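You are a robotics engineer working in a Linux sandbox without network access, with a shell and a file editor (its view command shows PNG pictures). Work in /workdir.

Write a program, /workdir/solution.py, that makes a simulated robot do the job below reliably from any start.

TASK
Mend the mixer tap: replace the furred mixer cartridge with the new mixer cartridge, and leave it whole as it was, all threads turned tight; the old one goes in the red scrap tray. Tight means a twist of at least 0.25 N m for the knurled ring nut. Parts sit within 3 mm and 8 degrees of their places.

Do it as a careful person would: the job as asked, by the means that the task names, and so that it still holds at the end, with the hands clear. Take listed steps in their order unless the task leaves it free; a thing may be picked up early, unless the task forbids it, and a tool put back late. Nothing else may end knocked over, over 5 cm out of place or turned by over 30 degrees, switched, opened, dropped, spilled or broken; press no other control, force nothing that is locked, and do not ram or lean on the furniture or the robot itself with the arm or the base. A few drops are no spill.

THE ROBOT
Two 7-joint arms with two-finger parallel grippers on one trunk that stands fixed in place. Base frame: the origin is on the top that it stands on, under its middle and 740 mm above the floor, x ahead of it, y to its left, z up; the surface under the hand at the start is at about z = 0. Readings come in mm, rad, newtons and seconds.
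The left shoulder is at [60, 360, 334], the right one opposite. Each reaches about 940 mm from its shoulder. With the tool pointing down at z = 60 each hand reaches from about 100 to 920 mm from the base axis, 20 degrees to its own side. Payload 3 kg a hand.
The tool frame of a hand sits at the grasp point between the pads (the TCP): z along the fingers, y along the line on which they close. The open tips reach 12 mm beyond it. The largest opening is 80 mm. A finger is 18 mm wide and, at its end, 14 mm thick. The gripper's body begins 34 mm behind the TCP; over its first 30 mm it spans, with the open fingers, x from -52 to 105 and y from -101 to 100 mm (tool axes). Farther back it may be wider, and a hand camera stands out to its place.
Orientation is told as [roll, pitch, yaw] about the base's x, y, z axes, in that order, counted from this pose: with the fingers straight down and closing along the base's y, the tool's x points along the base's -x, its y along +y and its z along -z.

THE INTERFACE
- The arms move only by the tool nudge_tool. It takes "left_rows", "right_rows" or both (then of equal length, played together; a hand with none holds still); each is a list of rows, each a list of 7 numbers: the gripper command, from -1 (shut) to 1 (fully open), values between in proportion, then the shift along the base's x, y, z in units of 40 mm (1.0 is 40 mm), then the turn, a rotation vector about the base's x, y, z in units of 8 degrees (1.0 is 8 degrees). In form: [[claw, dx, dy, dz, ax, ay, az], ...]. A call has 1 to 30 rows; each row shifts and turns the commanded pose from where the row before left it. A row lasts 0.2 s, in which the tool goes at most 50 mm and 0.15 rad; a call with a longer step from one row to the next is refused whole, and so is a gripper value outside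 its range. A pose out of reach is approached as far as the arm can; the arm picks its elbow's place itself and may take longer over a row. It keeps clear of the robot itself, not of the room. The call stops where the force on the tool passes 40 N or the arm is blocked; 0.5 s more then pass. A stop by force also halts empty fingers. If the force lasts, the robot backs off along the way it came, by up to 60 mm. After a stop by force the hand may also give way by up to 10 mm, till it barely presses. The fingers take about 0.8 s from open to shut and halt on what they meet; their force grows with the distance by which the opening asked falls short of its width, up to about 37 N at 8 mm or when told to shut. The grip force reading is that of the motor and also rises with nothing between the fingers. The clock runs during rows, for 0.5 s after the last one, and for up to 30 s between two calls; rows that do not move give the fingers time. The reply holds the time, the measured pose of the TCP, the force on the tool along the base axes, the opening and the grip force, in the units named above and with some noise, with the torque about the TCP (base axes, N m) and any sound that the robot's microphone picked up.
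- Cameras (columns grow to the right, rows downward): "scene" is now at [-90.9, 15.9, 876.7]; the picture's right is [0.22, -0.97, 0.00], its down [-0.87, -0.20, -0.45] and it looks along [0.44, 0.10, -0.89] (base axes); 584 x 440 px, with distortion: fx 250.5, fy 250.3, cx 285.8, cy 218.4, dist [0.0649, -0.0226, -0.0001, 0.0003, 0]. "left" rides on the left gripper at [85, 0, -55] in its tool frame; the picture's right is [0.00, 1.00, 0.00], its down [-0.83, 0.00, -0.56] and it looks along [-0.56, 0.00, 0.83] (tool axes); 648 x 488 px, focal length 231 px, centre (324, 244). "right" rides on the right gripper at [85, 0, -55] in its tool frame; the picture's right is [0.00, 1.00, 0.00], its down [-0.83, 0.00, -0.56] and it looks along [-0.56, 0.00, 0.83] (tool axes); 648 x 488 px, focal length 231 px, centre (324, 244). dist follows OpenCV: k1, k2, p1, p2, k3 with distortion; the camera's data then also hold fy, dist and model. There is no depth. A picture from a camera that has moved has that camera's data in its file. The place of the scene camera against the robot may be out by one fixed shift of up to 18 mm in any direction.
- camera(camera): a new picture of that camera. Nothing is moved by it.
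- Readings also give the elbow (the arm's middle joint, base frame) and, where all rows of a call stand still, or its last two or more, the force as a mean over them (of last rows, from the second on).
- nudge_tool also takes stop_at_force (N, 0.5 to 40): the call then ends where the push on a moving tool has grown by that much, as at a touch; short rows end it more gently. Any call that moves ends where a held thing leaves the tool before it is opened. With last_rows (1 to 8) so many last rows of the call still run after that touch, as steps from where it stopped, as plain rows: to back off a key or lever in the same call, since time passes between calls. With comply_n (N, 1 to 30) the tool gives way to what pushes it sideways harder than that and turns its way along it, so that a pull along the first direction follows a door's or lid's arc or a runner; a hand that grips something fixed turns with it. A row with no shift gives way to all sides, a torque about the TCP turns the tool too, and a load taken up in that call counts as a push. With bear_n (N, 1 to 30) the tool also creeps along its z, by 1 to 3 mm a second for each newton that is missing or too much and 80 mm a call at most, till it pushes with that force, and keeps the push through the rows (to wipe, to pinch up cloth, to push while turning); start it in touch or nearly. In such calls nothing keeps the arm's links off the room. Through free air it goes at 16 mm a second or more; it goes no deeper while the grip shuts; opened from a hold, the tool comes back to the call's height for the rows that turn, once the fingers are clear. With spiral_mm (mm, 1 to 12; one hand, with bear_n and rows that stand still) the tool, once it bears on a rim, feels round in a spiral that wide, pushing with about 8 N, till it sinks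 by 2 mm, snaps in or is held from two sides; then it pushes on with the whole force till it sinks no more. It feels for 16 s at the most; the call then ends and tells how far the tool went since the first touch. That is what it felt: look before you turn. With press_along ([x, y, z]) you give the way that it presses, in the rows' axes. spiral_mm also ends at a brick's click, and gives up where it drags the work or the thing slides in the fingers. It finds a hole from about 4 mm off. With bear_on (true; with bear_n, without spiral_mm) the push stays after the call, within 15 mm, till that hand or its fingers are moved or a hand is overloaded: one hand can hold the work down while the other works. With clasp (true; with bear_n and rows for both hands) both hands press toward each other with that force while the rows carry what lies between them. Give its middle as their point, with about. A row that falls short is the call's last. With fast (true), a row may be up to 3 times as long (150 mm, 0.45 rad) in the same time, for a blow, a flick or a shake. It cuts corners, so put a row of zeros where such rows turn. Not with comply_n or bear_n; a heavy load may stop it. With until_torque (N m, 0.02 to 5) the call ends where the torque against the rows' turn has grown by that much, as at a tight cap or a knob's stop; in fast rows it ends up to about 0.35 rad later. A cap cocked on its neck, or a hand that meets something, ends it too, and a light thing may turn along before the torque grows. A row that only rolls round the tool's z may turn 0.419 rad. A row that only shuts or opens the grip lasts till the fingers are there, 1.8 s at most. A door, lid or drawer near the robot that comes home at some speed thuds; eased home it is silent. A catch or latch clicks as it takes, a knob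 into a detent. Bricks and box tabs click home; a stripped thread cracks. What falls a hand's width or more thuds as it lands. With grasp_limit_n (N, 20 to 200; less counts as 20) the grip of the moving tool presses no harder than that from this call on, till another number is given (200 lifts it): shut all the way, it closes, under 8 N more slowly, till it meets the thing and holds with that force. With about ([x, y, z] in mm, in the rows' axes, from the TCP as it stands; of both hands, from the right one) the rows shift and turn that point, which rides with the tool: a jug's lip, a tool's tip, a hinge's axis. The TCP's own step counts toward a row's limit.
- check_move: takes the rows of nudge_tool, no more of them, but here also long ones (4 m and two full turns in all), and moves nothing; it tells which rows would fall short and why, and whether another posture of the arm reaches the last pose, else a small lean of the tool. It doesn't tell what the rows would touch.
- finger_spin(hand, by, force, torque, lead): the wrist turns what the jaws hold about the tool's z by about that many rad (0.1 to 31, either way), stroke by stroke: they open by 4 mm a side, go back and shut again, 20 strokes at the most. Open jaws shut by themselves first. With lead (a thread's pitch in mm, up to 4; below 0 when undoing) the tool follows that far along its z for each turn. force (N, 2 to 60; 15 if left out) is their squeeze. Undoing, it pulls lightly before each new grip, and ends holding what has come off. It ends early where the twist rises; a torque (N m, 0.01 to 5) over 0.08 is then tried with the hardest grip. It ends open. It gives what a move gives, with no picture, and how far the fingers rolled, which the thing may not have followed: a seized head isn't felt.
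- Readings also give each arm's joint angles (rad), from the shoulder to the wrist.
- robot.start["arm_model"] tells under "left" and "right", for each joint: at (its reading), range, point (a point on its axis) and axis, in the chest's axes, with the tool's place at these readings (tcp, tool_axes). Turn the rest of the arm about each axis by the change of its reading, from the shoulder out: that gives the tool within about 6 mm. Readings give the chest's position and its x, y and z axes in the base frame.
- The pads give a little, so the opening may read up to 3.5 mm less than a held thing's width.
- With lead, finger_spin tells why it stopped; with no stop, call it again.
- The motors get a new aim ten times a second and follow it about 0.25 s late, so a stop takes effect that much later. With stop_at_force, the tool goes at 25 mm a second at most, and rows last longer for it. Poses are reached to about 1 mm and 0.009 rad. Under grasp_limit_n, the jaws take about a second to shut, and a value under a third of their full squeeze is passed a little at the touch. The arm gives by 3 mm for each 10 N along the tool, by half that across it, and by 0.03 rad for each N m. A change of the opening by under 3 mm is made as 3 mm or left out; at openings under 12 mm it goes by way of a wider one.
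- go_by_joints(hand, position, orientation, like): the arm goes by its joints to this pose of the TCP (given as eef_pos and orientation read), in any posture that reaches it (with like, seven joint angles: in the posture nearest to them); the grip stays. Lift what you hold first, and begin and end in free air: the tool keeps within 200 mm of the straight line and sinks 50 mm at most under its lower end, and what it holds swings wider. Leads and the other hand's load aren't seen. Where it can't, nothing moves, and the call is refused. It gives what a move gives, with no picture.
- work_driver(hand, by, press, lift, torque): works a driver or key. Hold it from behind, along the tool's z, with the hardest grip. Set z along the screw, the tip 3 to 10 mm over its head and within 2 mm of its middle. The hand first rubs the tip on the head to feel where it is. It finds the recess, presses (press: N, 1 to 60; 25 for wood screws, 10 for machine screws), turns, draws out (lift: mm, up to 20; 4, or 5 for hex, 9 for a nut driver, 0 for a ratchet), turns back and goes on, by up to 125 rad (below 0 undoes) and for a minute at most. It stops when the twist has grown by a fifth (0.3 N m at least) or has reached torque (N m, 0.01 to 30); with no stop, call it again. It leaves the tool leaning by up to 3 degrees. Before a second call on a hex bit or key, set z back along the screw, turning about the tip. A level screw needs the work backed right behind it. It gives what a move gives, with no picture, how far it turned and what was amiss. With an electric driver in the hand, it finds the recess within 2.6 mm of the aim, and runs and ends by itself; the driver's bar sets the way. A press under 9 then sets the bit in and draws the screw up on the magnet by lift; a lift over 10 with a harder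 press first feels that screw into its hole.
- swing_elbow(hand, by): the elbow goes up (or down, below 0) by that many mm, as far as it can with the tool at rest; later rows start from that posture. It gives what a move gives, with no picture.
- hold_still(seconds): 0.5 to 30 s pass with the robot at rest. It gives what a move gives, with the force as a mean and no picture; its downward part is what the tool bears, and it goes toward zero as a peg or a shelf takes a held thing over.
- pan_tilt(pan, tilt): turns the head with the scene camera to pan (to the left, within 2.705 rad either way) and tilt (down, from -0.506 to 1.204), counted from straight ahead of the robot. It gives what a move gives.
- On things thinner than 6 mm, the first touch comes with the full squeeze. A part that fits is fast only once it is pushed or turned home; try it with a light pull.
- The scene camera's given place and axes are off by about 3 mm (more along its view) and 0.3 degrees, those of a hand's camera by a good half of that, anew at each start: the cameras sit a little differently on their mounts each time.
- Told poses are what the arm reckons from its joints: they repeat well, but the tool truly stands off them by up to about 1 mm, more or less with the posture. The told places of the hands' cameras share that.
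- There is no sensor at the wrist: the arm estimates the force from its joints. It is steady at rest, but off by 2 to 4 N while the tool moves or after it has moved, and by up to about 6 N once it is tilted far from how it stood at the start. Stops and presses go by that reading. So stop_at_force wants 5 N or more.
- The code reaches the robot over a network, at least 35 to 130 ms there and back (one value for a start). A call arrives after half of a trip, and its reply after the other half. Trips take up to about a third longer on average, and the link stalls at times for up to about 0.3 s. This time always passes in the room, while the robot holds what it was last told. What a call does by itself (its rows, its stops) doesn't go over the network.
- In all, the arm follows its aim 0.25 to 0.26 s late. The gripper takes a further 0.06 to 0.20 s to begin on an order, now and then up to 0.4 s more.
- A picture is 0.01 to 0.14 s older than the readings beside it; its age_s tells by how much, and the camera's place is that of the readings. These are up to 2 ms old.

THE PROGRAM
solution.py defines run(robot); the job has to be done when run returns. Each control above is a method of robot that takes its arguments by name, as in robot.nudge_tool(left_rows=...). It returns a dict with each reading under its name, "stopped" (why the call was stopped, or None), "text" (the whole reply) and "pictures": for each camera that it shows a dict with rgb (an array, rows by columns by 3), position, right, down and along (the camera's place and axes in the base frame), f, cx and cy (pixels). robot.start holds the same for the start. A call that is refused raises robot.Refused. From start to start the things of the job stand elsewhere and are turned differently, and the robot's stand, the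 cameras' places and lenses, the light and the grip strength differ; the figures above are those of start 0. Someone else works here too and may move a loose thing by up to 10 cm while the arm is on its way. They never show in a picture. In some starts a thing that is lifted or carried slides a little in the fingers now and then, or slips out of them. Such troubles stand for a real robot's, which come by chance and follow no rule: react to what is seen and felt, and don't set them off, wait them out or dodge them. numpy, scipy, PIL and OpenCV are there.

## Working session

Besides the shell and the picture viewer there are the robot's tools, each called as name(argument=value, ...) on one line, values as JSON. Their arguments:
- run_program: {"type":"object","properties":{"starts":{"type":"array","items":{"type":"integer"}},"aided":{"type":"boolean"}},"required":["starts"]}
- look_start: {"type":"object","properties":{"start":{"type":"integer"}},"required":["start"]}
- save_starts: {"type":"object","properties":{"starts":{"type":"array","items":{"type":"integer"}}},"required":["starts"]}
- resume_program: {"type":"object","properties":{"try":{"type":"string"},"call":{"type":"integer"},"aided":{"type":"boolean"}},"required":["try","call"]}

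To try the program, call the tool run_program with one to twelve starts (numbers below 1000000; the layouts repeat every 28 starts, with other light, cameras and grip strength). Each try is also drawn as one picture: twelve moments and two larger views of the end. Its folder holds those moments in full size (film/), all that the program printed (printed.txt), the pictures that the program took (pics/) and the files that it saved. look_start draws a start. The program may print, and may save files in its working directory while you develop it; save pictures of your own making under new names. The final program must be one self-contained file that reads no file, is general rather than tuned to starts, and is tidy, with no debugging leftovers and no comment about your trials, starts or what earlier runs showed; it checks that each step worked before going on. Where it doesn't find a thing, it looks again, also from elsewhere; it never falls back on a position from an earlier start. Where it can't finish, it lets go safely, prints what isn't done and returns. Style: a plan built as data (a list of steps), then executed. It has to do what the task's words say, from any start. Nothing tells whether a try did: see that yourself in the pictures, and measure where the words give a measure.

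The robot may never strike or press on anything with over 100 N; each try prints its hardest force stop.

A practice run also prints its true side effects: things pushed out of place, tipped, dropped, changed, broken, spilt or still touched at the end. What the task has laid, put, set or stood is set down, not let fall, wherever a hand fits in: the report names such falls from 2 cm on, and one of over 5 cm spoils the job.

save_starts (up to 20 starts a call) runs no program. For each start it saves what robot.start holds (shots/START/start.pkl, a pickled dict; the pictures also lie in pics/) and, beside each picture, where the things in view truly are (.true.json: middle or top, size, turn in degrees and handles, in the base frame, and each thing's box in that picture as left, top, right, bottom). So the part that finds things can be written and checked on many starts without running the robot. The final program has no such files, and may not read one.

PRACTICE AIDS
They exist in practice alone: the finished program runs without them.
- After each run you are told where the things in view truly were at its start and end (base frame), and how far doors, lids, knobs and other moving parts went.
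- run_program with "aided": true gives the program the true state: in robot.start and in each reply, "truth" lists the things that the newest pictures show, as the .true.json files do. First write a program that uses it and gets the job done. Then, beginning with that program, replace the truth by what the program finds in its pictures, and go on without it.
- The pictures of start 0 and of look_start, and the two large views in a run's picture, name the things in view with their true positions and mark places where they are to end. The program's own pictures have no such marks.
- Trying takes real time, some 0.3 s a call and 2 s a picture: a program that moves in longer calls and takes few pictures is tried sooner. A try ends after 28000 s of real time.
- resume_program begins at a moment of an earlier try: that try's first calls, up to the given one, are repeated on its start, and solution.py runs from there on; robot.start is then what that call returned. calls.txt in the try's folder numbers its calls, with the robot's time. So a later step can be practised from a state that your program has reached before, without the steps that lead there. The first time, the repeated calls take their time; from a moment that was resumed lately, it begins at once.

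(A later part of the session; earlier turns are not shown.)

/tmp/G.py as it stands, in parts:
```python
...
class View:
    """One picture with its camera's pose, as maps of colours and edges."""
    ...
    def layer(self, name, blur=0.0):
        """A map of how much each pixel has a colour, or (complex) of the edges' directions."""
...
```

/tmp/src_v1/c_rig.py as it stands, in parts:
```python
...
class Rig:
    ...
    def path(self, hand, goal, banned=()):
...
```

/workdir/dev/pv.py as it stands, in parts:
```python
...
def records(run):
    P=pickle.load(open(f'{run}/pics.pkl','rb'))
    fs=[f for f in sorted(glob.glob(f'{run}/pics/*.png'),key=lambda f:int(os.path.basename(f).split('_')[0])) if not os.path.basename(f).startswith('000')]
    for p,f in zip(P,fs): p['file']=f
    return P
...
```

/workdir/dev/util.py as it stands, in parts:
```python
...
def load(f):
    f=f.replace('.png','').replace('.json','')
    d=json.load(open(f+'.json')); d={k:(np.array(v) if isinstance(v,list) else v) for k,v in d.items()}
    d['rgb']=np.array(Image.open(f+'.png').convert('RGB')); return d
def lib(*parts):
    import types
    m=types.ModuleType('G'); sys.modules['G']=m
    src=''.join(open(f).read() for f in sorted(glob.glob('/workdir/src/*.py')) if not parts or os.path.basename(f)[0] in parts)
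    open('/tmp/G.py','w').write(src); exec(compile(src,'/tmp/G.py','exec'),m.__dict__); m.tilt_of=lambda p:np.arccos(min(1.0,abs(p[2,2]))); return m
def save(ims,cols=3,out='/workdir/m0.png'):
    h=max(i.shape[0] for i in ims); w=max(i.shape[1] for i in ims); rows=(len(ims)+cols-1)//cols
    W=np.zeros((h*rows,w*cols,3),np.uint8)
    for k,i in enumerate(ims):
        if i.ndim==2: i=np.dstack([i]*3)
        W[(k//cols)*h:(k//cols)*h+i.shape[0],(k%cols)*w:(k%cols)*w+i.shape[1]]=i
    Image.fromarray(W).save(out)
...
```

```bash
cd /workdir; cat src/d_bench.py; cat src/g_job.py
```

```text
# ---------------------------------------------------------------------- keeping track of things

CELL = 10.0
CELLS = np.stack(np.meshgrid(np.arange(-500, 900, CELL), np.arange(-750, 750, CELL), 0,
                             indexing='ij'), -1)[:, :, 0]
WHITE_SHELL = np.array([(60.0, y, z) for y in (-360, 360) for z in range(120, 321, 40)])
LOOKOUTS = [('right', pose(620, -150, 480)), ('left', pose(620, 150, 480)),
            ('right', pose(380, -100, 480, np.pi)), ('left', pose(380, 100, 480, np.pi)),
            ('right', pose(250, -100, 520, -0.5)), ('left', pose(250, 100, 520, 0.5))]
LEAST_LIKENESS, LEAST_FIT = 0.66, 0.35
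CAMERA, CAMERA_AXIS = np.array([85.0, 0, -55]), np.array([-0.56, 0, 0.83])  # in the tool's frame
MOUNT_PLAY = (2, 2, 2, 0.004, 0.004, 0.004)


class Bench(Rig):
    """The rig with its cameras: where things are, and which parts are on the tap."""

    def __init__(self, robot):
        super().__init__(robot)
        self.mounts = {camera: np.eye(4) for camera in ('scene', *HANDS)}
        self.mounted, self.lug_seen = [], False
        self.table_top = self.bare = None  # maps over the CELLS
        self.first_view, self.first_places = None, {}  # what the head saw at the start
        self.spares_tray = None  # where the new cartridge stood then

    def look(self, camera):
        picture = self.robot.camera(camera=camera)['pictures'][camera]
        arms = [block(centre, (0, 0, 0), 0.85 * radius) for hand in HANDS if hand != camera
                for centres, radii in [arm_balls(hand, self.joints(hand))]
                for centre, radius in zip(centres[0], radii)]
        return View(picture, self.mounts[camera], arms, WHITE_SHELL if camera == 'scene' else None)

    def overview(self):
        """A picture from the head with both arms out of the way."""
        for hand in HANDS + HANDS:
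            self.rest(hand)
        self.call('pan_tilt', pan=0.0, tilt=1.204)
        return self.look('scene')

    def lookouts(self):
        """Pictures from the hands, one place high over the table after the other."""
        for hand, place in LOOKOUTS:
            options = [(hand, grasp(0, side * DEG), -abs(side) / 2) for side in (0, -30, 30)]
            try:
                self.approach(self.stances(place, options, 20), place)
            except Failure:
                continue
            yield self.look(hand)

    def map_table(self, view):
        """Note the table's outline, beyond which tall things may stand, and where it is bare."""
        bare = (view.has('table', CELLS) > 0.7) & view.in_sight(CELLS, view.arms)
        bare = cv2.medianBlur(bare.astype(np.uint8), 3)
        bare = cv2.morphologyEx(bare, cv2.MORPH_OPEN, np.ones((5, 5)))
        patches = cv2.connectedComponents(bare)[1]
        bare &= np.isin(patches, patches[np.linalg.norm(CELLS, axis=-1) < 750])
        bare &= np.bincount(patches.ravel())[patches] > 150
        if not bare.any():
            raise Failure('the table is not to be seen')
        hull = cv2.fillConvexPoly(np.zeros_like(bare), cv2.convexHull(cv2.findNonZero(bare)), 1)
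        self.table_top = cv2.dilate(hull, np.ones((9, 9)))
        self.bare = cv2.distanceTransform(bare, cv2.DIST_L2, 5) * CELL
        middle, size, angle = cv2.minAreaRect(CELLS[bare > 0, :2].astype(np.float32))
        beyond = [block(unit(k * np.pi / 2) * (size[k % 2] / 2 + 1075), (1000, 1000, UNSEEN_HEIGHT))
                  for k in range(4)]
        self.clutter = placed(pose(*middle, 0, angle * DEG),
                              [block((0, 0, 0), (2000, 2000, CLUTTER_HEIGHT)), *beyond])

    @staticmethod
    def cells(table, points):
        index = np.rint((points[:, :2] - CELLS[0, 0, :2]) / CELL).astype(int)
        return table[tuple(np.clip(index, 0, np.array(table.shape) - 1).T)]

    def spot(self, name, view):
        """Look for a thing all over the table; tell whether it was found."""
        thing = THINGS[name]
        height, sweep = (TRAY_FLOOR, 0) if isinstance(thing, Part) else (0, thing.period / 2)
        place, score = search([view], thing, pose(200, 0, height), 640, sweep,
                              allowed=lambda points: self.cells(self.table_top, points) > 0)
        if score > LEAST_LIKENESS:
            self.put_at(name, place)
        return score > LEAST_LIKENESS

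    def gauge_head(self):
        """Correct what the head camera has told by how far it was out about the tap's plate."""
        view, told = self.first_view, self.first_places
        if 'tap' not in told:
            return
        shift = pose(*((self.at['tap'] - told['tap']) @ pose(PLATE_MIDDLE))[:2, 3])
        if apart(shift, pose()) < 30:
            self.mounts['scene'] = np.linalg.inv(view.told) @ shift @ view.frame
            view.frame = shift @ view.frame
            self.map_table(view)
            self.at.update({name: shift @ place for name, place in told.items() if name != 'tap'})

    def put_at(self, name, place):
        """Note a thing's pose; the tap takes its parts along."""
        if name == 'tap':
            for part in self.mounted:
                self.at[part] = place @ np.linalg.inv(self.at['tap']) @ self.at[part]
        self.at[name] = place

    def sight(self, name, views, extent=130):
        """Measure a thing anew from a hand's pictures; tell how far it was from where it should be.

        A fallen part is left alone: one picture does not tell how it lies.
        """
        if name in self.astray:
            return 0.0
        thing, believed = THINGS[name], self.at[name]
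        starts, reaches = [believed], (7, 4, 2, 1.5)
        if extent:
            sweep = np.pi / 4 if name == 'tap' else thing.period / 2
            place = search(views, thing, believed, extent, sweep, edges=not thing.colour)[0]
            starts.append(place)
            reaches = (16,) * bool(thing.colour) + reaches
        if name == 'lever':
            starts += [turned(starts[-1], turn * DEG) for turn in (-4, 4)]
        freedom = (5, 5, 0, 0, 0, 0.15 * (thing.period > 0))
        place, quality = best_fit(views, thing.edges, starts, freedom, reaches, thing.colour)
        if quality < LEAST_FIT:
            if extent:
                self.astray[name] = believed
            raise Failure(f'the {name} is not to be seen')
        self.put_at(name, place)
        moved = max(apart(place, believed), 30 * abs(difference(believed, place)[5]))
        if name == 'new cartridge' and self.lug_seen and moved > 10:
            self.lug_seen = False
            raise Failure(f'the {name} has been moved')
        return moved

    def sight_held(self, view):
        """Measure how the held part sits in the fingers; it may have slid down or sagged."""
        part, tool, lever = THINGS[self.held], self.tool(self.holder), self.held == 'lever'
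        starts = [raised(tool @ self.in_hand, -slide) @ pose(heading=turn * DEG)
                  for slide in (0, 4, 8, 12) for turn in (0, -4, 4)[:1 + 2 * lever]]
        freedom = (1.5, 1.5, 3, 0.04 * lever, 0.04 * lever, 0.08 * (self.held in ON_STEM))
        place, quality = best_fit([view], part.edges, starts, freedom, (6, 4, 2, 1.5))
        if quality > LEAST_FIT:
            self.in_hand = np.linalg.inv(tool) @ place

    def sight_stem(self, view):
        """Measure how the cartridge's stem is turned in the tap."""
        name = self.mounted[0]
        place, _, quality = fit_edges([view], np.concatenate(STEM_EDGES), self.at[name],
                                      (1, 1, 1, 0, 0, 0.08), (3, 2, 1.5))
        if quality > LEAST_FIT:
            self.at[name] = self.at[name] @ pose(
                heading=heading_of(place) - heading_of(self.at[name]))

    def look_round(self, hand, limit=56 * DEG):
        """Pictures with the hand turned about the upright as far as it goes, either way."""
        start = self.tool(hand)
        ends = self.sweep(hand, self.joints(hand), limit, (), self.joints(OTHER[hand]))[0]
        views = []
        for angle in (*ends, 0):
            self.move(hand, turned(start, angle))
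            views.append(self.look(hand))
        return views

    def view_from(self, place, worth):
        """Take a picture of a place with a hand's camera, from a point that `worth` rates high."""
        options = []
        for azimuth, (out, up), aside, lean in product(
                np.arange(12) * 30 * DEG, ((100, 190), (160, 180)), (0, -40, 40), (0, -25, 25)):
            eye = out * unit(azimuth) + (0, 0, up)
            hold = grasp(0, azimuth + aside * DEG, lean * DEG)
            hold[:3, 3] = eye - hold[:3, :3] @ CAMERA
            aim = hold[:3, :3] @ CAMERA_AXIS @ ((0, 0, 30) - eye) / np.linalg.norm(eye - (0, 0, 30))
            if aim > 0.88 and hold[2, 3] > 110 and (bonus := worth(eye)) > 0:
                options += [(hand, hold, bonus + 100 * (aim - 1) - abs(lean) / 2) for hand in HANDS]
        return self.look(self.approach(self.stances(place, options, 10), place).hand)

    def find_lug(self):
        """Look at the new cartridge from several sides, till its lug is known to be in front."""
        if self.lug_seen:
            return
        name, views, signs = 'new cartridge', [], np.full(4, np.nan)
        sides = [pose(heading=quarter * np.pi / 2) for quarter in range(4)]

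        def faces(side, eye, least):
            ray = carry(np.linalg.inv(side), eye) - LUG_ROOT.mean(0)
            return ray[0] > least * np.linalg.norm(ray)

        for _ in range(5):
            unsure = [side for side, sign in zip(sides, signs) if not sign < 0.25]
            views.append(self.view_from(
                self.at[name], lambda eye: 30 * sum(faces(side, eye, 0.28) for side in unsure)))
            if self.sight(name, views[-1:]) > 10:
                del views[:-1]
            for k, place in enumerate(self.at[name] @ sides):
                seen = [view.has('no blue', carry(place, LUG_ROOT)).mean() for view in views
                        if faces(place, view.frame[:3, 3], 0.2)]
                signs[k] = np.mean(seen) if seen else np.nan
            blank = signs < 0.25
            if np.sum(signs > 0.65) == 1 or blank.sum() == 3:
                self.at[name] = self.at[name] @ sides[np.argmax(np.nan_to_num(signs, nan=0.5))]
                self.lug_seen = True
                return
        raise Failure('the lug of the new cartridge is not to be seen')


# ----------------------------------------------------------------------------------- steps

TRAY_SPOTS = [(pose(x, y, TRAY_FLOOR, heading), -abs(x)) for heading in np.arange(8) * np.pi / 4
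              for x, y in ((0, 0), (22, 22), (22, -22), (-22, 22), (-22, -22))]
PITCH, THREAD_LENGTH = 1.5, 4.8
TURNING_HEIGHT = 122.0  # the fingers have the nut and the palm is clear of the stem
TIGHT = 0.42  # N m
LUG_PLAY = 4 * DEG  # so far the nut may take the cartridge along
ATTEMPTS = 8


class Job(Rescuer):
    """The steps of the plan. Each starts from what is already done, so it can be tried again."""

    def survey(self):
        if not self.at:
            up = self.rows('left', (0, 0, 200), 25)
            self.call('nudge_tool', left_rows=up, right_rows=up)
        view = self.overview()
        self.map_table(view)
        missing = [name for name in ('tap', 'scrap tray', 'new cartridge', 'leaflet')
                   if not self.spot(name, view)]
        self.first_view, self.first_places = view, dict(self.at)
        for view in self.lookouts() if missing else ():
            missing = [name for name in missing if not self.spot(name, view)]
            if not missing:
                break
        if set(missing) - {'leaflet'}:
            raise Failure(f'not to be seen: {", ".join(missing)}')
        self.spares_tray = self.at['new cartridge']
        self.mounted = list(STACK)
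        self.at.update({name: self.at['tap'] @ pose(z=THINGS[name].seat) for name in STACK})

    def measure_tap(self):
        """Choose the hand for the tap, and gauge its camera on the tap's plate."""
        lever = THINGS['lever']
        stance, _ = self.hover('tap', lambda: self.at['tap'], lambda: self.tap_stances(
            self.at['tap'], [(hand, grasp(TURNING_HEIGHT, side * DEG), 0)
                             for hand in HANDS for side in range(0, 360, 20)]))
        hand = stance.hand
        views = self.look_round(hand)
        # The plate is square; only the lever tells where the tap stands on it.
        places = [self.at['tap'] @ pose(PLATE_MIDDLE, heading=k * np.pi / 2) @ pose(-PLATE_MIDDLE)
                  for k in range(4)]
        fits = [fit_edges(views, lever.edges, raised(place, lever.seat),
                          (2, 2, 2, 0.04, 0.04, 0.1))[2] for place in places]
        self.put_at('tap', places[np.argmax(fits)])
        self.move(hand, raised(self.tool(hand), 70))
        views += self.look_round(hand)
        place, correction, quality = fit_edges(
            views, THINGS['tap'].edges, self.at['tap'], (5, 5, 0, 0, 0, 0.1), (7, 4, 2, 1.5),
            'green', MOUNT_PLAY)
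        if quality < LEAST_FIT or max(fits) < LEAST_FIT:
            raise Failure('the tap could not be measured')
        self.put_at('tap', place)
        self.hand, self.mounts[hand] = hand, self.mounts[hand] @ correction
        self.gauge_head()

    def lay_aside(self, name):
        if name in self.mounted:
            self.unscrew() if name == 'nut' else self.pick_up(name, grasps(name, LEANS[:1]))
        if self.held:
            self.park()

    def scrap(self, name):
        tray = 'scrap tray'
        if self.held or not self.in_tray(name):
            self.fetch(name, self.at[tray], TRAY_SPOTS)
            stance, _ = self.hover(tray, lambda: self.at[tray], lambda: self.part_stances(
                name, self.at[tray], self.carried_to(TRAY_SPOTS)))
            self.set_down(self.at[tray] @ stance.hold @ self.in_hand)
            self.sight(name, [self.look(stance.hand)], 20)
        if not self.in_tray(name):
            raise Failure(f'the {name} is not in the tray')

    def install(self, name):
        home = THINGS[name].seat + THREAD_LENGTH * (name == 'nut')
        if name == 'new cartridge' and not self.held:
            self.find_lug()
        self.fetch(name, self.seat(name), symmetries(name))
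        self.put_on(name, home)
        self.let_go(raised(self.seat(name), home - THINGS[name].seat))
        if not self.sits(name, home):
            raise Failure(f'the {name} does not sit in its place')

    def strokes(self, direction):
        """Grip the nut for one stroke after the other, and yield how long each may be."""
        hand, nut, ignore = self.hand, THINGS['nut'], ('tap', *self.mounted)
        options = [(hand, grasp(TURNING_HEIGHT, side * DEG), 0) for side in range(0, 360, 15)]

        def stances():
            found = self.tap_stances(self.at['tap'], options)
            for stance in found:
                ends, passed = self.sweep(hand, stance.line[0], 64 * DEG, ignore)
                stance.merit += (ends[1] - ends[0]) / DEG
                stance.line = np.vstack([passed, stance.line])
            return sorted(found, key=lambda stance: -stance.merit)

        stance, _ = self.hover('tap', lambda: self.at['tap'], stances)
        self.opening[hand] = nut.width + 18
        self.line_up(hand, 'tap', lambda: self.at['tap'] @ stance.hold, 22)
        if self.feel(hand, TURNING_HEIGHT, 9) > 2.5:
            raise Failure('the fingers do not get down beside the nut')
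        ends = self.sweep(hand, self.joints(hand), 64 * DEG, ignore, self.joints(OTHER[hand]))[0]
        if ends[1] - ends[0] < 30 * DEG:
            raise Failure('there is no room to turn the nut')
        for _ in range(4):
            self.move(hand, self.at['tap'] @ pose(heading=ends[direction < 0]) @ stance.hold, 0.5)
            self.shut_on(hand, 'nut')
            yield ends[1] - ends[0]
            self.grip(hand, nut.width + 18)
        self.move(hand, self.at['tap'] @ stance.hold)
        self.rise(hand, HOVER)

    def turn_nut(self, angle, **options):
        return self.step(self.hand, (0, 0, PITCH * angle / (2 * np.pi), 0, 0, angle), **options)

    def unscrew(self):
        hand, total = self.hand, 0.0
        while total < 12 * np.pi:
            for stroke in self.strokes(1):
                if self.turn_nut(stroke):
                    raise Failure('the nut does not turn')
                total += stroke
                height = min(self.at['nut'][2, 3] + PITCH * stroke / (2 * np.pi),
                             THINGS['nut'].seat + THREAD_LENGTH)
                self.at['nut'] = self.at['tap'] @ pose(z=height)
                if height > THINGS['nut'].seat + THREAD_LENGTH - 1:
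                    in_hand = np.linalg.inv(self.tool(hand)) @ self.at['nut']
                    if self.feel(hand, self.tool(hand)[2, 3] + 10, 8) < 3:
                        self.hold(hand, 'nut', self.tool(hand) @ in_hand)
                        self.step(hand, (0, 0, 35), 4)
                        return self.rise(hand, HOVER)
        raise Failure('the nut does not come off')

    def tighten(self):
        if 'nut' not in self.mounted:
            self.install('nut')
        hand, total = self.hand, 0.0
        while total < 10 * np.pi:
            for stroke in self.strokes(-1):
                self.call('hold_still', seconds=0.5)
                slack, start = self.twist(hand), self.tool(hand)
                if self.turn_nut(16 * DEG - stroke, until_torque=0.3):
                    for _ in range(13):
                        if self.twist(hand) - slack > TIGHT:
                            break
                        self.turn_nut(-1.2 * DEG)
                    loaded = self.twist(hand)
                    self.grip(hand, THINGS['nut'].width + 18)
                    if loaded - self.twist(hand) > TIGHT - 0.08:
                        self.at['nut'] = self.seat('nut')
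                        self.at['new cartridge'] = turned(self.seat('new cartridge'), -LUG_PLAY)
                        return self.check_thread()
                total -= difference(start, self.tool(hand))[5]
        raise Failure('the nut does not get tight')

    def check_thread(self):
        """A nut that is tight above its seat has gone on askew: it comes off for a new start."""
        if not self.sits('nut', THINGS['nut'].seat):
            self.unscrew()
            raise Failure('the nut got tight before it was down')

    def withdraw(self):
        for hand in HANDS:
            self.rest(hand)

    def attempt(self, words, action, *arguments):
        """Do a step, putting right what goes wrong and trying again; tell whether it is done."""
        self.missed = []
        for count in range(ATTEMPTS):
            try:
                if count:
                    self.get_clear()
                    if self.held and (self.astray or count % 2 == 0):
                        self.lug_seen &= self.held != 'new cartridge'
                        self.park()
                    for name in list(self.astray):
                        self.recover(name)
                action(self, *arguments)
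                return True
            except (Failure, self.robot.Refused) as trouble:
                print(f'Trying to {words}: {trouble}.')
                self.missed += [self.aim] * (self.aim is not None)
        return False

    def give_up(self):
        """Put down what is held, and take the hands away."""
        put_down = self.park, self.lower_and_open
        for action in (self.get_clear, *put_down, self.get_clear, self.withdraw):
            try:
                if self.held or action not in put_down:
                    action()
            except (Failure, self.robot.Refused) as trouble:
                print(f'While letting go: {trouble}.')


PLAN = [
    ('find the things on the table', Job.survey),
    ('measure the tap', Job.measure_tap),
    ('take the lever off', Job.lay_aside, 'lever'),
    ('take the stop ring off', Job.lay_aside, 'ring'),
    ('take the shroud off', Job.lay_aside, 'shroud'),
    ('unscrew the ring nut', Job.lay_aside, 'nut'),
    ('put the furred cartridge in the scrap tray', Job.scrap, 'old cartridge'),
    ('find the lug of the new cartridge', Job.find_lug),
    ('put the new cartridge in', Job.install, 'new cartridge'),
    ('put the ring nut on', Job.install, 'nut'),
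    ('tighten the ring nut', Job.tighten),
    ('put the shroud on', Job.install, 'shroud'),
    ('put the stop ring on', Job.install, 'ring'),
    ('put the lever on', Job.install, 'lever'),
    ('take the hands away', Job.withdraw),
]


def run(robot):
    job, steps = Job(robot), list(PLAN)
    try:
        while steps and job.attempt(*steps[0]):
            del steps[0]
    finally:
        if steps:
            job.give_up()
            print('Not done:', '; '.join(step[0] for step in steps))
    if not steps:
        print('The tap is mended.')
```

```bash
cd /workdir; cat src/e_fitter.py
```

```text
# ------------------------------------------------------------------------------- handling

HOVER = 215.0  # the tool's height over the tap
RISE, LIFT = 110.0, 70.0  # how far the tool goes straight up from the table, empty and laden
LEANS = (0, -15, 15, -30, 30, -45, 45)


def grasps(name, leans=LEANS):
    """The ways to take a part from above, as options for a stance."""
    part = THINGS[name]
    holds = [(part.grip_height, side, 0) for side in part.sides]
    if 'cartridge' in name and any(leans):
        holds += [(part.waist[0], side, -20) for side in range(15, 360, 30)]
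    return [(hand, grasp(height + abs(lean) / 10, side * DEG, lean * DEG), bonus - abs(lean))
            for hand in HANDS for height, side, bonus in holds for lean in leans]


def open_width(name):
    return min(80.0, THINGS[name].waist[1] + 24)


def symmetries(name):
    """The turns that leave a part as it is, as spots; best is to put it back as it was."""
    count = {'nut': 6, 'shroud': 6, 'ring': 4}.get(name, 1)
    return [(pose(heading=2 * np.pi * k / count), -25 * (k > 0)) for k in range(count)]


def at_spots(spots, hand, hold):
    """Options for a stance that bring a part, held so, to one of several spots (pose, bonus)."""
    return [(hand, spot @ hold, bonus) for spot, bonus in spots]


def on_tap(place):
    return bool(place[2, 3] > 70)


def heights_of(name, place):
    return carry(place, THINGS[name].edges[:, 0])[:, 2]


def middle_of(name, place):
    return carry(place, np.array([0, 0, THINGS[name].top / 2]))


def grounded(name, place):
    """A part's pose shifted so that it touches the table, with its middle over the origin."""
    return pose(*-middle_of(name, place)[:2], -heights_of(name, place).min()) @ place


def overturned(name):
    return pose(z=THINGS[name].top) @ twisted((0, 0, 0, np.pi, 0, 0))


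class Fitter(Bench):
    """Taking parts and putting them down or on."""

    def __init__(self, robot):
        super().__init__(robot)
        self.hand = None  # the hand that works on the tap

    def seat(self, name):
        """Where a part belongs on the tap: those with a square hole follow the stem."""
        place = self.at['tap'] @ pose(z=THINGS[name].seat)
        if name in ON_STEM:
            place[:3, :3] = spin(2, heading_of(self.at[self.mounted[0]]))
        return place

    def tap_stances(self, place, options, opening=80.0, keep=5):
        options = [option for option in options if option[0] == (self.hand or option[0])]
        rise = HOVER - (place @ options[0][1])[2, 3] if options else 0
        return self.stances(place, options, rise, ('tap', *self.mounted), opening, keep)

    def part_stances(self, name, place, options, keep=5):
        """Stances for a part at a place on the table or on the tap."""
        if on_tap(place):
            return self.tap_stances(place, options, open_width(name), keep)
        return self.stances(place, options, RISE, (name,), open_width(name), keep)

    def hover(self, name, place, stances):
        """Get over a thing and measure it, again if it has been moved.

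        `place` and `stances` are functions, since both change with the thing's pose.
        """
        for _ in range(4):
            stance = self.approach(stances(), place())
            view = self.look(stance.hand)
            if self.held:
                self.sight_held(view)
            if self.sight(name, [view]) < 20:
                return stance, view
        raise Failure(f'the {name} does not stay in place')

    def line_up(self, hand, name, target, clear):
        """Bring the tool exactly over a target (a function), after a last look at a thing."""
        self.move(hand, raised(target(), max(clear, self.tool(hand)[2, 3] - target()[2, 3])))
        if self.feel(hand, target()[2, 3] + clear, 9) > 3:
            raise Failure(f'something is in the way over the {name}')
        view = self.look(hand)
        if self.held:
            self.sight_held(view)
        if self.sight(name, [view], 0) > 6:
            raise Failure(f'the {name} has been moved')
        self.move(hand, raised(target(), clear), 0.4)

    def rise(self, hand, height):
        self.move(hand, raised(self.tool(hand), max(0, height - self.tool(hand)[2, 3])), 4)

    def shut_on(self, hand, name):
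        part = THINGS[name]
        self.grip(hand, 0)
        if all(abs(self.width(hand) - width) > 2.5 for width in (part.width, part.waist[1])):
            raise Failure(f'the fingers have missed the {name}')

    def hold(self, hand, name, place):
        """Note that the fingers have a part; they centre it, and square a cartridge's stem up."""
        self.held, self.holder, self.held_width = name, hand, self.width(hand)
        self.in_hand = np.linalg.inv(self.tool(hand)) @ place
        self.in_hand[1, 3] -= carry(self.in_hand, np.array([0, 0, THINGS[name].waist[0]]))[1]
        if self.held_width < 15:
            self.in_hand = self.in_hand @ pose(heading=wrap(
                np.arctan2(self.in_hand[1, 1], self.in_hand[1, 0]), np.pi / 2))
        self.at.pop(name, None)
        if name in self.mounted:
            self.mounted.remove(name)

    def let_go(self, place):
        name, self.held = self.held, None
        self.at[name] = place
        if on_tap(place):
            self.mounted.append(name)
        self.grip(self.holder, open_width(name))

    def pick_up(self, name, options):
        """Come down on a part, grip it and draw it straight up."""
        def stances():
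            return self.part_stances(name, self.at[name], options) or self.stances(
                self.at[name], options, RISE, (name,), open_width(name), margin=NARROW_MARGIN)

        guide = 'tap' if name in self.mounted else name
        stance, _ = self.hover(guide, lambda: self.at[name], stances)
        hand, low = stance.hand, self.aim[2, 3]
        self.opening[hand] = open_width(name)
        self.line_up(hand, guide, lambda: self.at[name] @ stance.hold,
                     heights_of(name, self.at[name]).max() - low + 20)
        if self.feel(hand, low, 9) > (8 if name in self.astray else 2.5):
            raise Failure(f'the fingers do not get down beside the {name}')
        self.shut_on(hand, name)
        self.hold(hand, name, self.at[name])
        away = low + (40 if guide == 'tap' else 15)
        if all(self.step(hand, (0, 0, away - self.tool(hand)[2, 3]), 4) for _ in range(2)):
            self.let_go(self.tool(hand) @ self.in_hand)
            raise Failure(f'the {name} does not come away')
        self.rise(hand, HOVER if guide == 'tap' else low + LIFT)

    def carried_to(self, spots):
        """Options for a stance that bring the held part to one of several spots."""
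        return at_spots(spots, self.holder, np.linalg.inv(self.in_hand))

    def set_down(self, place):
        """Lower the held part, with the hand over its place, till it stands; let go and rise."""
        hand, target = self.holder, place @ np.linalg.inv(self.in_hand)
        self.move(hand, raised(target, 30))
        early = self.feel(hand, target[2, 3] - 7) - 7
        if not -6 < early < (7 if stands(place) and self.held not in self.astray else 16):
            raise Failure(f'the {self.held} does not come to stand where it should')
        self.let_go(place)
        for twitch in (-6, 6):  # frees a part that clings to a pad
            self.grip(hand, self.opening[hand] + twitch)
        self.rise(hand, target[2, 3] + RISE)

    def attitude(self):
        """How the held part can be put down: on the end that is away from the hand.

        Where the hand would then lie too low, the part is tilted and left to tip on to that end.
        """
        place = end = overturned(self.held) if self.in_hand[2, 2] > 0.1 else np.eye(4)
        axis = unit(np.arctan2(*(end[:2, :3] @ self.in_hand[2, :3])[::-1]) + np.pi / 2)
        balls = np.vstack([LINK_BALLS[-1], (0, 0, -TOOL, 105)])
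        for tilt in np.arange(8, 90, 4) * DEG:
            centres = carry(place @ np.linalg.inv(self.in_hand), balls[:, :3])
            if (centres[:, 2] - balls[:, 3]).min() > 9:
                break
            place = raised(grounded(self.held, twisted((0, 0, 0, *tilt * axis)) @ end), 4)
        return place

    def free_spots(self, also):
        """Places on the bare table for the held part, best first, each with its stance."""
        name, points = self.held, CELLS[::2, ::2].reshape(-1, 3)
        trays = placed(self.at['scrap tray'], [column(45, 85)])
        trays += placed(self.spares_tray, [block((0, 0, 0), (0, 0, 15), 90)])
        gap = block_gap(self.blocks() + trays, points[:, None] + (0, 0, 15), np.zeros(1))
        room = np.minimum(self.cells(self.bare, points), gap)
        cost = (np.linalg.norm(points - self.at['tap'][:3, 3], axis=1) / 12 - np.minimum(room, 75)
                + np.maximum(0, 260 - points[:, 0]) / 4)
        balls, tried, found = np.array(THINGS[name].balls), room < 45, []
        turns = [pose(heading=n * 30 * DEG) @ self.attitude() for n in range(12)]
        for k in np.argsort(cost):
            while found and found[-1][0] < cost[k] - 25:
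                yield found.pop()[1:]
            if tried[k] or cost[k] > 30:
                continue
            tried |= np.linalg.norm(points - points[k], axis=1) < 45
            place = pose(*points[k])
            spots = [(spot, 0) for spot in turns if (
                self.cells(self.bare, carry(place @ spot, balls[:, :3])) > balls[:, 3] + 15).all()]
            options = self.carried_to(spots)
            for stance in self.stances(place, options, LIFT, (), open_width(name), 3):
                if also(place @ stance.hold @ self.in_hand):
                    total = cost[k] - stance.merit + 15 * (not self.straight_way(stance))
                    found = sorted(found + [(total, place, stance)], key=lambda item: -item[0])
                    break

    def park(self, also=lambda place: True):
        """Stand the held part on a bare spot of the table."""
        name, hand = self.held, self.holder
        for spot, stance in islice(self.free_spots(also), 6):
            if not self.get_to(stance, spot):
                continue
            place, view = self.aim @ self.in_hand, self.look(hand)
            self.sight_held(view)
            around = carry(spot, np.concatenate([circle(r, 0, 2 * r) for r in range(3, 42, 3)]))
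            seen = view.in_sight(around, placed(self.tool(hand), [
                block(ball[:3], (0, 0, 0), ball[3]) for ball in self.load(hand)]))
            if np.mean(seen & (np.abs(view.has('edges', around)) > 0.9)) < 0.03:
                self.set_down(place)
                self.astray.pop(name, None)
                if not stands(place):
                    self.astray[name] = place
                return self.sight(name, [self.look(hand)], 20)
        raise Failure(f'there is no room on the table for the {name}')

    def fitting_grasps(self, name, goal, spots, leans):
        """The ways to take a part with which it can go to one of several spots at its goal."""
        return [(hand, hold, bonus + stance.merit / 2) for hand, hold, bonus in grasps(name, leans)
                for stance in self.part_stances(name, goal, at_spots(spots, hand, hold), 1)]

    def fetch(self, name, goal, spots):
        """Get a part into a hold in which it can go to its goal, by way of the table if need be."""
        for _ in range(4):
            if self.held and self.part_stances(name, goal, self.carried_to(spots), 1):
                return
            fitting = self.fitting_grasps(name, goal, spots, LEANS[:1])
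            if not fitting or not self.held and 'cartridge' in name and not any(
                    way.merit > 0 for way in self.part_stances(name, self.at[name], fitting, 1)):
                fitting += self.fitting_grasps(name, goal, spots, LEANS[1:5])
            if self.held:
                self.park(lambda place: self.part_stances(name, place, fitting, 1))
            direct = self.part_stances(name, self.at[name], fitting, 1)
            self.pick_up(name, fitting if direct else grasps(name))
        raise Failure(f'no arm can bring the {name} where it belongs')

    def press(self, hand, force):
        """Push down till the force is reached, giving way to what pushes sideways."""
        for _ in range(25):
            felt = self.force(hand)
            if felt[2] >= force:
                return
            down = np.clip((force - felt[2]) / 5, 0.6, 1.5)
            self.step(hand, (*np.clip(0.1 * felt[:2], -0.8, 0.8), -down))

    def height_held(self):
        return (self.tool(self.holder) @ self.in_hand)[2, 3]

    def wriggle(self, hand):
        """Turn a part that rests on a rim to and fro, till it sinks."""
        self.press(hand, 7)
        resting = self.height_held()
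        for turn in [2] * 4 + [-4] * 2 + [-2] * 4 + [4] * 2:
            self.step(hand, (0, 0, 0, 0, 0, turn * DEG))
            if self.height_held() < resting - 0.8:
                return

    def spiral(self, hand):
        """Let a part that rests on a rim feel round for the way in."""
        self.step(hand, np.zeros(3), bear_n=9, spiral_mm=3)

    def put_on(self, name, home):
        """Bring the held part over the tap, lower it on and push it down to a height."""
        part, hand, spots = THINGS[name], self.holder, symmetries(name)
        stance, view = self.hover('tap', lambda: self.seat(name), lambda: self.part_stances(
            name, self.seat(name), self.carried_to(spots)))
        self.in_hand = max((self.in_hand @ spot.T for spot, _ in spots),
                           key=lambda in_hand: np.trace(stance.hold @ in_hand))
        if name in ON_STEM:
            self.sight_stem(view)
        self.line_up(hand, 'tap', lambda: self.seat(name) @ np.linalg.inv(self.in_hand),
                     part.mouth - part.seat + 5)
        bottom = self.tool(hand)[2, 3] - self.height_held() + home - 3
        self.feel(hand, bottom)
        for coax in (self.wriggle, self.spiral, self.wriggle):
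            if self.height_held() > home + 4:
                coax(hand)
                self.feel(hand, bottom)
        if self.height_held() < home + 6:
            self.press(hand, part.push)
        if self.height_held() > home + 3:
            raise Failure(f'the {name} does not go on')

    def sits(self, name, home):
        """Look whether a part sits on the tap at the height that it should."""
        self.rise(self.hand, HOVER - 25)
        view = self.look(self.hand)
        self.sight('tap', [view], 0)
        starts = [raised(self.at[name], up) for up in (0, 6, 12)]
        seen, quality = best_fit([view], THINGS[name].edges, starts, (0.4, 0.4, 4, 0, 0, 0.1))
        self.rise(self.hand, HOVER)
        return quality > LEAST_FIT and abs(seen[2, 3] - home) < 3.5
```

```bash
cd /workdir; cat dev/pv.py dev/util.py dev/truth.py; cat /tmp/rect3.py; ls runs/039_start29 runs/039_start29/pics | head -40; cat src/f_rescue.py
```

```text
"""usage: pv.py run_dir name call_numbers... : crops round a thing with the believed outline."""
import sys; sys.path.insert(0,'/workdir/dev')
from util import *
def records(run):
    P=pickle.load(open(f'{run}/pics.pkl','rb'))
    fs=[f for f in sorted(glob.glob(f'{run}/pics/*.png'),key=lambda f:int(os.path.basename(f).split('_')[0])) if not os.path.basename(f).startswith('000')]
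    for p,f in zip(P,fs): p['file']=f
    return P
if __name__=='__main__':
    G=lib(); run=sys.argv[1]; name=sys.argv[2]; P=records(run); ims=[]
    half=int(os.environ.get('H',60)); S=int(os.environ.get('S',4)); out=int(os.environ.get('O',1))
    for a in sys.argv[3:]:
        p=P[int(a)] if int(a)<0 else [p for p in P if p['n']>=int(a)][0]
        d=load(p['file']); v=G.View(d,p['mount']); T=G.THINGS[name]
        pl=p['tool']@p['in_hand'] if p['held']==name else p['at'][name]
        c=np.clip(v.project(G.carry(pl,np.array([[0,0,getattr(T,'top',20)/2]])))[0].astype(int),half,v.size-half)
        o=c-half; im=cv2.resize(d['rgb'][o[1]:o[1]+2*half,o[0]:o[0]+2*half],None,fx=S,fy=S,interpolation=cv2.INTER_CUBIC)
        if out and T.edges is not None: dots(im,v.outline(T.edges,pl)[1],(255,0,0),S,o,1)
        im=np.ascontiguousarray(im[::-1,::-1]); cv2.putText(im,str(p['n']),(4,16),0,.6,(255,255,0),2); ims.append(im)
    save(ims,int(os.environ.get('C',4)))
import sys,json,glob,pickle,os
import numpy as np, cv2
from PIL import Image
def load(f):
    f=f.replace('.png','').replace('.json','')
    d=json.load(open(f+'.json')); d={k:(np.array(v) if isinstance(v,list) else v) for k,v in d.items()}
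    d['rgb']=np.array(Image.open(f+'.png').convert('RGB')); return d
def lib(*parts):
    import types
    m=types.ModuleType('G'); sys.modules['G']=m
    src=''.join(open(f).read() for f in sorted(glob.glob('/workdir/src/*.py')) if not parts or os.path.basename(f)[0] in parts)
    open('/tmp/G.py','w').write(src); exec(compile(src,'/tmp/G.py','exec'),m.__dict__); m.tilt_of=lambda p:np.arccos(min(1.0,abs(p[2,2]))); return m
def save(ims,cols=3,out='/workdir/m0.png'):
    h=max(i.shape[0] for i in ims); w=max(i.shape[1] for i in ims); rows=(len(ims)+cols-1)//cols
    W=np.zeros((h*rows,w*cols,3),np.uint8)
    for k,i in enumerate(ims):
        if i.ndim==2: i=np.dstack([i]*3)
        W[(k//cols)*h:(k//cols)*h+i.shape[0],(k%cols)*w:(k%cols)*w+i.shape[1]]=i
    Image.fromarray(W).save(out)
def dots(im,px,col,s=1,o=(0,0),r=1):
    for p in np.reshape(px,(-1,2)):
        if np.isfinite(p).all() and abs(p).max()<5000: cv2.circle(im,tuple(int(round(x*16)) for x in ((p-o+.5)*s-.5)),int(r*16),col,-1,cv2.LINE_AA,4)
import numpy as np, json, pickle, glob
NAMES={'mixer tap':('tap',27.5),'tap lever':('lever',28),'chrome shroud':('shroud',0),'stop ring':('ring',0),'knurled ring nut':('nut',0),
 'new mixer cartridge':('new cartridge',1.5),'furred mixer cartridge':('old cartridge',1.5),'red scrap tray':('scrap tray',0),'leaflet':('leaflet',0),'grey spares tray':('grey tray',0)}
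def poses(things):
    out={}
    for t in things:
        if t['name'] in NAMES:
            n,off=NAMES[t['name']]; a=np.radians(t['yaw']-90); c=t.get('centre') or t['top']
            z=t['foot_top_z'][0] if 'foot_top_z' in t else 0
            if n=='lever' and t.get('tilt',0)<6: z=c[2]-18
            out[n]=np.array([c[0]-off*np.cos(a),c[1]-off*np.sin(a),z,a,t.get('tilt',0)])
    return out
def start_truth(s):
    s%=28; T=[]
    for c in ('scene','left','right'): T+=json.load(open(f'/workdir/shots/{s}/pics/000_{c}.true.json'))['things']
    T+=pickle.load(open(f'/workdir/data/scene{s}.pkl','rb'))['truth']
    return poses(T)
import sys; sys.path.insert(0,'/workdir/dev')
from st import *
from pv import records
ims=[]; seen=set()
for r in sorted(glob.glob('/workdir/runs/0[2-9]*'),reverse=True):
    k=r.split('start')[1]
    if k in seen or not os.path.exists(r+'/pics.pkl'): continue
    P=[p for p in records(r) if p['cam']=='scene' and 'file' in p]
    if not P or P[0]['n']>30: continue
    p=P[0]; seen.add(k)
    job=restore('/workdir/runs/036_start3/state1.pkl'); m=job.robot
    for h in G.HANDS: job.reading[h+'_joint angles']=p['q'][h]
    d=load(p['file'])
    job.mounts['scene']=np.eye(4); job.robot=type('R',(),dict(camera=lambda **k:{'pictures':{'scene':d}}))
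    v=job.look('scene'); job.map_table(v)
    im=v.sample(d['rgb'],v.project(G.CELLS)).copy(); im[job.bare>0]=(0,200,0)
    g=G.block_gap(job.clutter[1:],G.CELLS.reshape(-1,1,3)+(0,0,100),np.zeros(1)).reshape(im.shape[:2]); im[(g<0)&(g>-12)]=(255,0,0)
    im=np.ascontiguousarray(cv2.resize(im[::-1,::-1],None,fx=1.6,fy=1.6,interpolation=0)); cv2.putText(im,k,(4,16),0,.6,(255,255,0),2); ims.append(im)
save(ims,7); print(len(ims))
runs/039_start29:
calls.txt
film
film.png
log.txt
pics
pics.pkl
printed.txt
solution.py
state1.pkl
state2.pkl
state3.pkl
state4.pkl
state5.pkl
state6.pkl

runs/039_start29/pics:
000_left.json
000_left.png
000_right.json
000_right.png
000_scene.json
000_scene.png
010_scene.json
010_scene.png
017_right.json
017_right.png
025_scene.json
025_scene.png
034_right.json
034_right.png
037_right.json
037_right.png
045_scene.json
045_scene.png
053_right.json
053_right.png
061_scene.json
061_scene.png
069_right.json


# --------------------------------------------------------------------------------- mishaps

MEETING = pose(450, 0, 480)  # where a part goes from one hand to the other
SURE_MATCH, LEAST_MATCH = 1.28, 1.08
TILTS = [twisted((0, 0, 0, *angle * unit(k * 30 * DEG)))
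         for angle in (0.3, 0.6, 0.85) for k in range(12)]


def best_of(fits):
    return max(fits, key=lambda fit: fit[1])


def rests(name):
    """The ways in which a part can lie on the table; each is a list of poses, turned all round."""
    part = THINGS[name]
    for roll, pitch in ((0, 0), *part.lies):
        place = grounded(name, pose(pitch=pitch * DEG) @ twisted((0, 0, 0, roll * DEG, 0, 0)))
        count = 24 if name == 'lever' or abs(roll) == 90 else 6 if part.period else 1
        yield [pose(heading=k * 15 * DEG) @ place for k in range(count)]


def fallen_grasps(name, place):
    """The ways to take a part as it lies, as options for a stance."""
    part, flip, lever = THINGS[name], overturned(name), name == 'lever'
    if place[2, 2] > 0.7:
        return grasps(name, (*LEANS, 60, -60))
    if place[2, 2] < -0.7:
        height, sides = part.grip_height, part.sides
        if lever:
            height, sides = 25, [middle + k * 20 for middle in (90, 270) for k in range(-3, 4)]
        holds = [(flip @ grasp(height, side * DEG, lean * DEG),
                  -abs(lean) - 20 * abs(np.cos(side * DEG))) for side in sides for lean in LEANS]
    else:
        # On its side it is taken across its waist, the hand leaning to the end that will be on top.
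        end = flip if lever else np.eye(4)
        leans, rolls = ((70, 80), (0,)) if lever else ((40, 55, 70, 80, 90), (0, -20, 20))
        waist, up = carry(end, np.array([0, 0, part.waist[0]]))[2], (place @ end)[2]
        side = np.arctan2(-up[1], -up[0])
        holds = [(end @ grasp(waist, side + roll * DEG, -lean * DEG) @ pose(z=-5, heading=turn),
                  -abs(lean - 70) - 2 * abs(roll) - 25 * turn)
                 for lean, roll, turn in product(leans, rolls, (0, np.pi))]
    return [(hand, hold, bonus) for hand in HANDS for hold, bonus in holds]


class Rescuer(Fitter):
    """Finding what has been moved or has fallen, and standing it up again."""

    def get_clear(self):
        """Open empty fingers, and draw low hands straight up."""
        for hand in HANDS:
            if not self.opening[hand] and not (self.held and hand == self.holder):
                self.grip(hand, self.width(hand) + 24)
            tool = self.tool(hand)
            over_tap = 'tap' in self.at and apart(tool, self.at['tap']) < 130
            self.rise(hand, HOVER if over_tap else RISE + 20)

    def lower_and_open(self):
        """Put the held part down on whatever is below it."""
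        self.feel(self.holder, 0)
        self.let_go(self.tool(self.holder) @ self.in_hand)

    def in_tray(self, name):
        middle = carry(np.linalg.inv(self.at['scrap tray']) @ self.at[name], np.array([0, 0, 30]))
        return np.abs(middle[:2]).max() < 55 and middle[2] < 45

    def hand_over(self, holds):
        """Pass the held part to the other hand, which takes its far end with crossed fingers."""
        name, giver, taker = self.held, self.holder, OTHER[self.holder]
        hold = min(holds, key=lambda hold: abs((self.in_hand @ hold)[1, 1]))
        level, plans = MEETING @ twisted((0, 0, 0, -MIRROR[giver] * np.pi / 2, 0, 0)), []
        for roll in np.arange(15, 360, 30) * DEG:
            give = level @ pose(heading=roll)
            both = postures(giver, give), postures(taker, give @ self.in_hand @ hold @ pose(z=-150))
            if all(map(len, both)):
                plans.append([joints[awkwardness(joints).argmin()] for joints in both])
        ours, theirs = min(plans, key=lambda plan: awkwardness(np.array(plan)).sum())
        self.grip(taker, open_width(name))
        if not (self.rest(taker) and self.travel(giver, ours) and self.travel(taker, theirs)):
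            raise Failure('the hands cannot meet')
        self.move(taker, self.tool(giver) @ self.in_hand @ hold @ pose(z=-70))
        self.sight_held(self.look(taker))
        place = self.tool(giver) @ self.in_hand
        try:
            self.move(taker, place @ hold @ pose(z=-40), 1)
            self.step(taker, difference(self.tool(taker), place @ hold), 4, stop_at_force=9)
            if not alike(self.tool(taker), place @ hold, 4):
                raise Failure(f'the other hand does not get round the {name}')
            self.shut_on(taker, name)
            self.hold(taker, name, place)
        finally:
            empty = OTHER[self.holder]
            self.grip(empty, open_width(name))
            self.push_on(empty, -150 * self.tool(empty)[:3, 2])
        self.rest(empty)

    def best_match(self, name, views, guesses, extent):
        """The pose near one of the guesses that fits the pictures best, and how well it does."""
        part, fits = THINGS[name], [(guesses[0], 0.0)]
        blocks, centres = self.blocks() if extent else [], np.array(part.balls)[None, :, :3]
        found = [search(views, part, guess, extent, 0, True) for guess in guesses]
        free = [guess for guess, _ in sorted(found, key=lambda fit: -fit[1])
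                if block_gap(blocks, carry(guess, centres), np.full(len(part.balls), 2)) > 0]
        for guess in free[:5]:
            place, _, quality = fit_edges(views, part.edges, guess, (4, 4, 4, 0.08, 0.08, 0.15),
                                          (6, 4, 2, 1.5))
            if quality:
                outlines = [view.outline(part.edges, place)[0] for view in views]
                looks = [likeness(view, part, place, np.zeros((1, 3)), 1, outline)
                         for view, outline in zip(views, outlines)]
                fits.append((place, quality + np.mean(looks)))
        return best_of(fits)

    def match(self, name, views, near, extent):
        """Try every way in which a part may lie round a place: flat, leaning, or on the tap."""
        part, tap, fits = THINGS[name], self.at['tap'], []
        for turns in rests(name):
            guesses = [pose(*near[:2, 3], z) @ rest for rest in turns for z in (2, 14)]
            fits.append(self.best_match(name, views, guesses, extent))
        if best_of(fits)[1] < SURE_MATCH:
            for flat, _ in fits[:4]:
                guesses = [pose(*near[:2, 3], 4) @ grounded(name, tilt @ flat) for tilt in TILTS]
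                fits.append(self.best_match(name, views, guesses, extent))
        if apart(near, tap) < 60:
            guesses = [pose(*tap[:2, 3], z, heading_of(self.astray[name]))
                       for z in np.arange(part.seat, part.mouth + 5, 4)]
            fits.append(self.best_match(name, views, guesses, 0))
        return best_of(fits)

    def examine(self, name, near, extent):
        """Look for a part round a place from three sides; return its pose and how well it fits."""
        views = []
        for _ in range(3):
            eyes = [view.frame[:3, 3] - near[:3, 3] for view in views]
            with suppress(Failure):
                views.append(self.view_from(near, lambda eye: 1 + min(
                    [np.linalg.norm(eye - other) for other in eyes] + [200]) / 3))
        return self.match(name, views, near, extent) if len(views) > 1 else (near, 0.0)

    def suspects(self, lost):
        """Where a part may lie: where it was lost, where the head sees a change or cannot see."""
        yield pose(*lost[:2, 3], 70 * (apart(lost, self.at['tap']) < 60))
        view, points = self.overview(), CELLS[self.table_top > 0] + (0, 0, 12)
        change = np.abs(cv2.GaussianBlur(view.light - self.first_view.light, (0, 0), 1.2)).max(-1)
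        change = view.sample(change, view.project(points))
        covers = self.blocks(('scrap tray', 'tap'))[len(ROOM):] + placed(
            self.at['tap'], [column(28, 165), block((70, 0, 110), (50, 17, 60))])
        open_to_view = view.in_sight(points, view.arms + covers + TRUNK[:1])
        worth = np.where(open_to_view, 2 * ramp(change, 0.1, 0.35), 0.8)
        worth -= np.linalg.norm(points[:, :2] - lost[:2, 3], axis=1) / 400
        worth[block_gap(self.blocks() + TRUNK, points[:, None] + (0, 0, 8), np.zeros(1)) < 5] = 0
        while worth.max() > 0:
            point = points[worth.argmax()]
            worth[np.linalg.norm(points - point, axis=1) < 60] = 0
            yield pose(*point[:2])

    def locate(self, name):
        """Find a part that has gone astray."""
        self.at.pop(name, None)
        self.mounted = [other for other in self.mounted if other != name]
        best = None, LEAST_MATCH
        for near in islice(self.suspects(self.astray[name]), 10):
            fit = self.examine(name, near, 50)
            if LEAST_MATCH - 0.1 < fit[1] < SURE_MATCH:
                nearer = pose(*middle_of(name, fit[0])[:2], 70 * on_tap(fit[0]))
                fit = self.examine(name, nearer, 25)
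            best = best_of([best, fit])
            if best[1] > SURE_MATCH:
                break
        if best[0] is None:
            raise Failure(f'the {name} is not to be found')
        place = best[0] @ overturned(name) if name == 'ring' and best[0][2, 2] < 0 else best[0]
        self.at[name] = self.astray[name] = place
        self.mounted += [name] * on_tap(place)
        self.lug_seen &= name != 'new cartridge' or name in self.mounted

    def stand_up(self, name):
        self.pick_up(name, fallen_grasps(name, self.at[name]))
        if self.in_hand[2, 2] > 0.7:
            self.hand_over([hold for _, hold, _ in grasps(name, LEANS[:1])])
        self.park()

    def recover(self, name):
        """Find a thing again; a fallen part is stood on the table."""
        if not isinstance(THINGS[name], Part):
            if not any(self.spot(name, view) for view in chain([self.overview()], self.lookouts())):
                raise Failure(f'the {name} is not to be found')
            del self.astray[name]
        for _ in range(4):
            if name in self.astray:
                self.locate(name)
                place = self.at[name]
                if name in self.mounted:
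                    del self.astray[name]
                elif stands(place) and place[2, 3] < TRAY_FLOOR + 2.5:
                    height = TRAY_FLOOR * (place[2, 3] > TRAY_FLOOR / 2)
                    self.at[name] = pose(*place[:2, 3], height, heading_of(place))
                    del self.astray[name]
                else:
                    self.stand_up(name)
        if name in self.astray:
            raise Failure(f'the {name} does not come to stand')
```

```bash
cd /workdir; cat > /tmp/g1.py <<'E'
import sys; sys.path.insert(0,'/workdir/dev')
from pv import *
G=lib(); ims=[]
for run,ns in (('runs/039_start29',(8,14,27)),('runs/039_start37',(8,14,26))):
    P=records(run)
    for n in ns:
        p=[p for p in P if p['n']>=n][0]; d=load(p['file'])
        v=G.View(d,p['mount'],(),G.WHITE_SHELL if p['cam']=='scene' else None)
        ims.append(cv2.resize(d['rgb'],(486,366))); 
        ims.append(cv2.resize((v.layer('green')*255).astype(np.uint8),(486,366)))
save(ims,4)
E
OMP_NUM_THREADS=1 python /tmp/g1.py; cat runs/039_start29/printed.txt | head -20
```

```text
Trying to measure the tap: the tap is not to be seen.
Trying to measure the tap: the tap is not to be seen.
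Trying to measure the tap: the tap is not to be seen.
Trying to measure the tap: the tap is not to be seen.
Trying to measure the tap: the tap is not to be seen.
Trying to measure the tap: the tap could not be measured.
The tap is mended.
```

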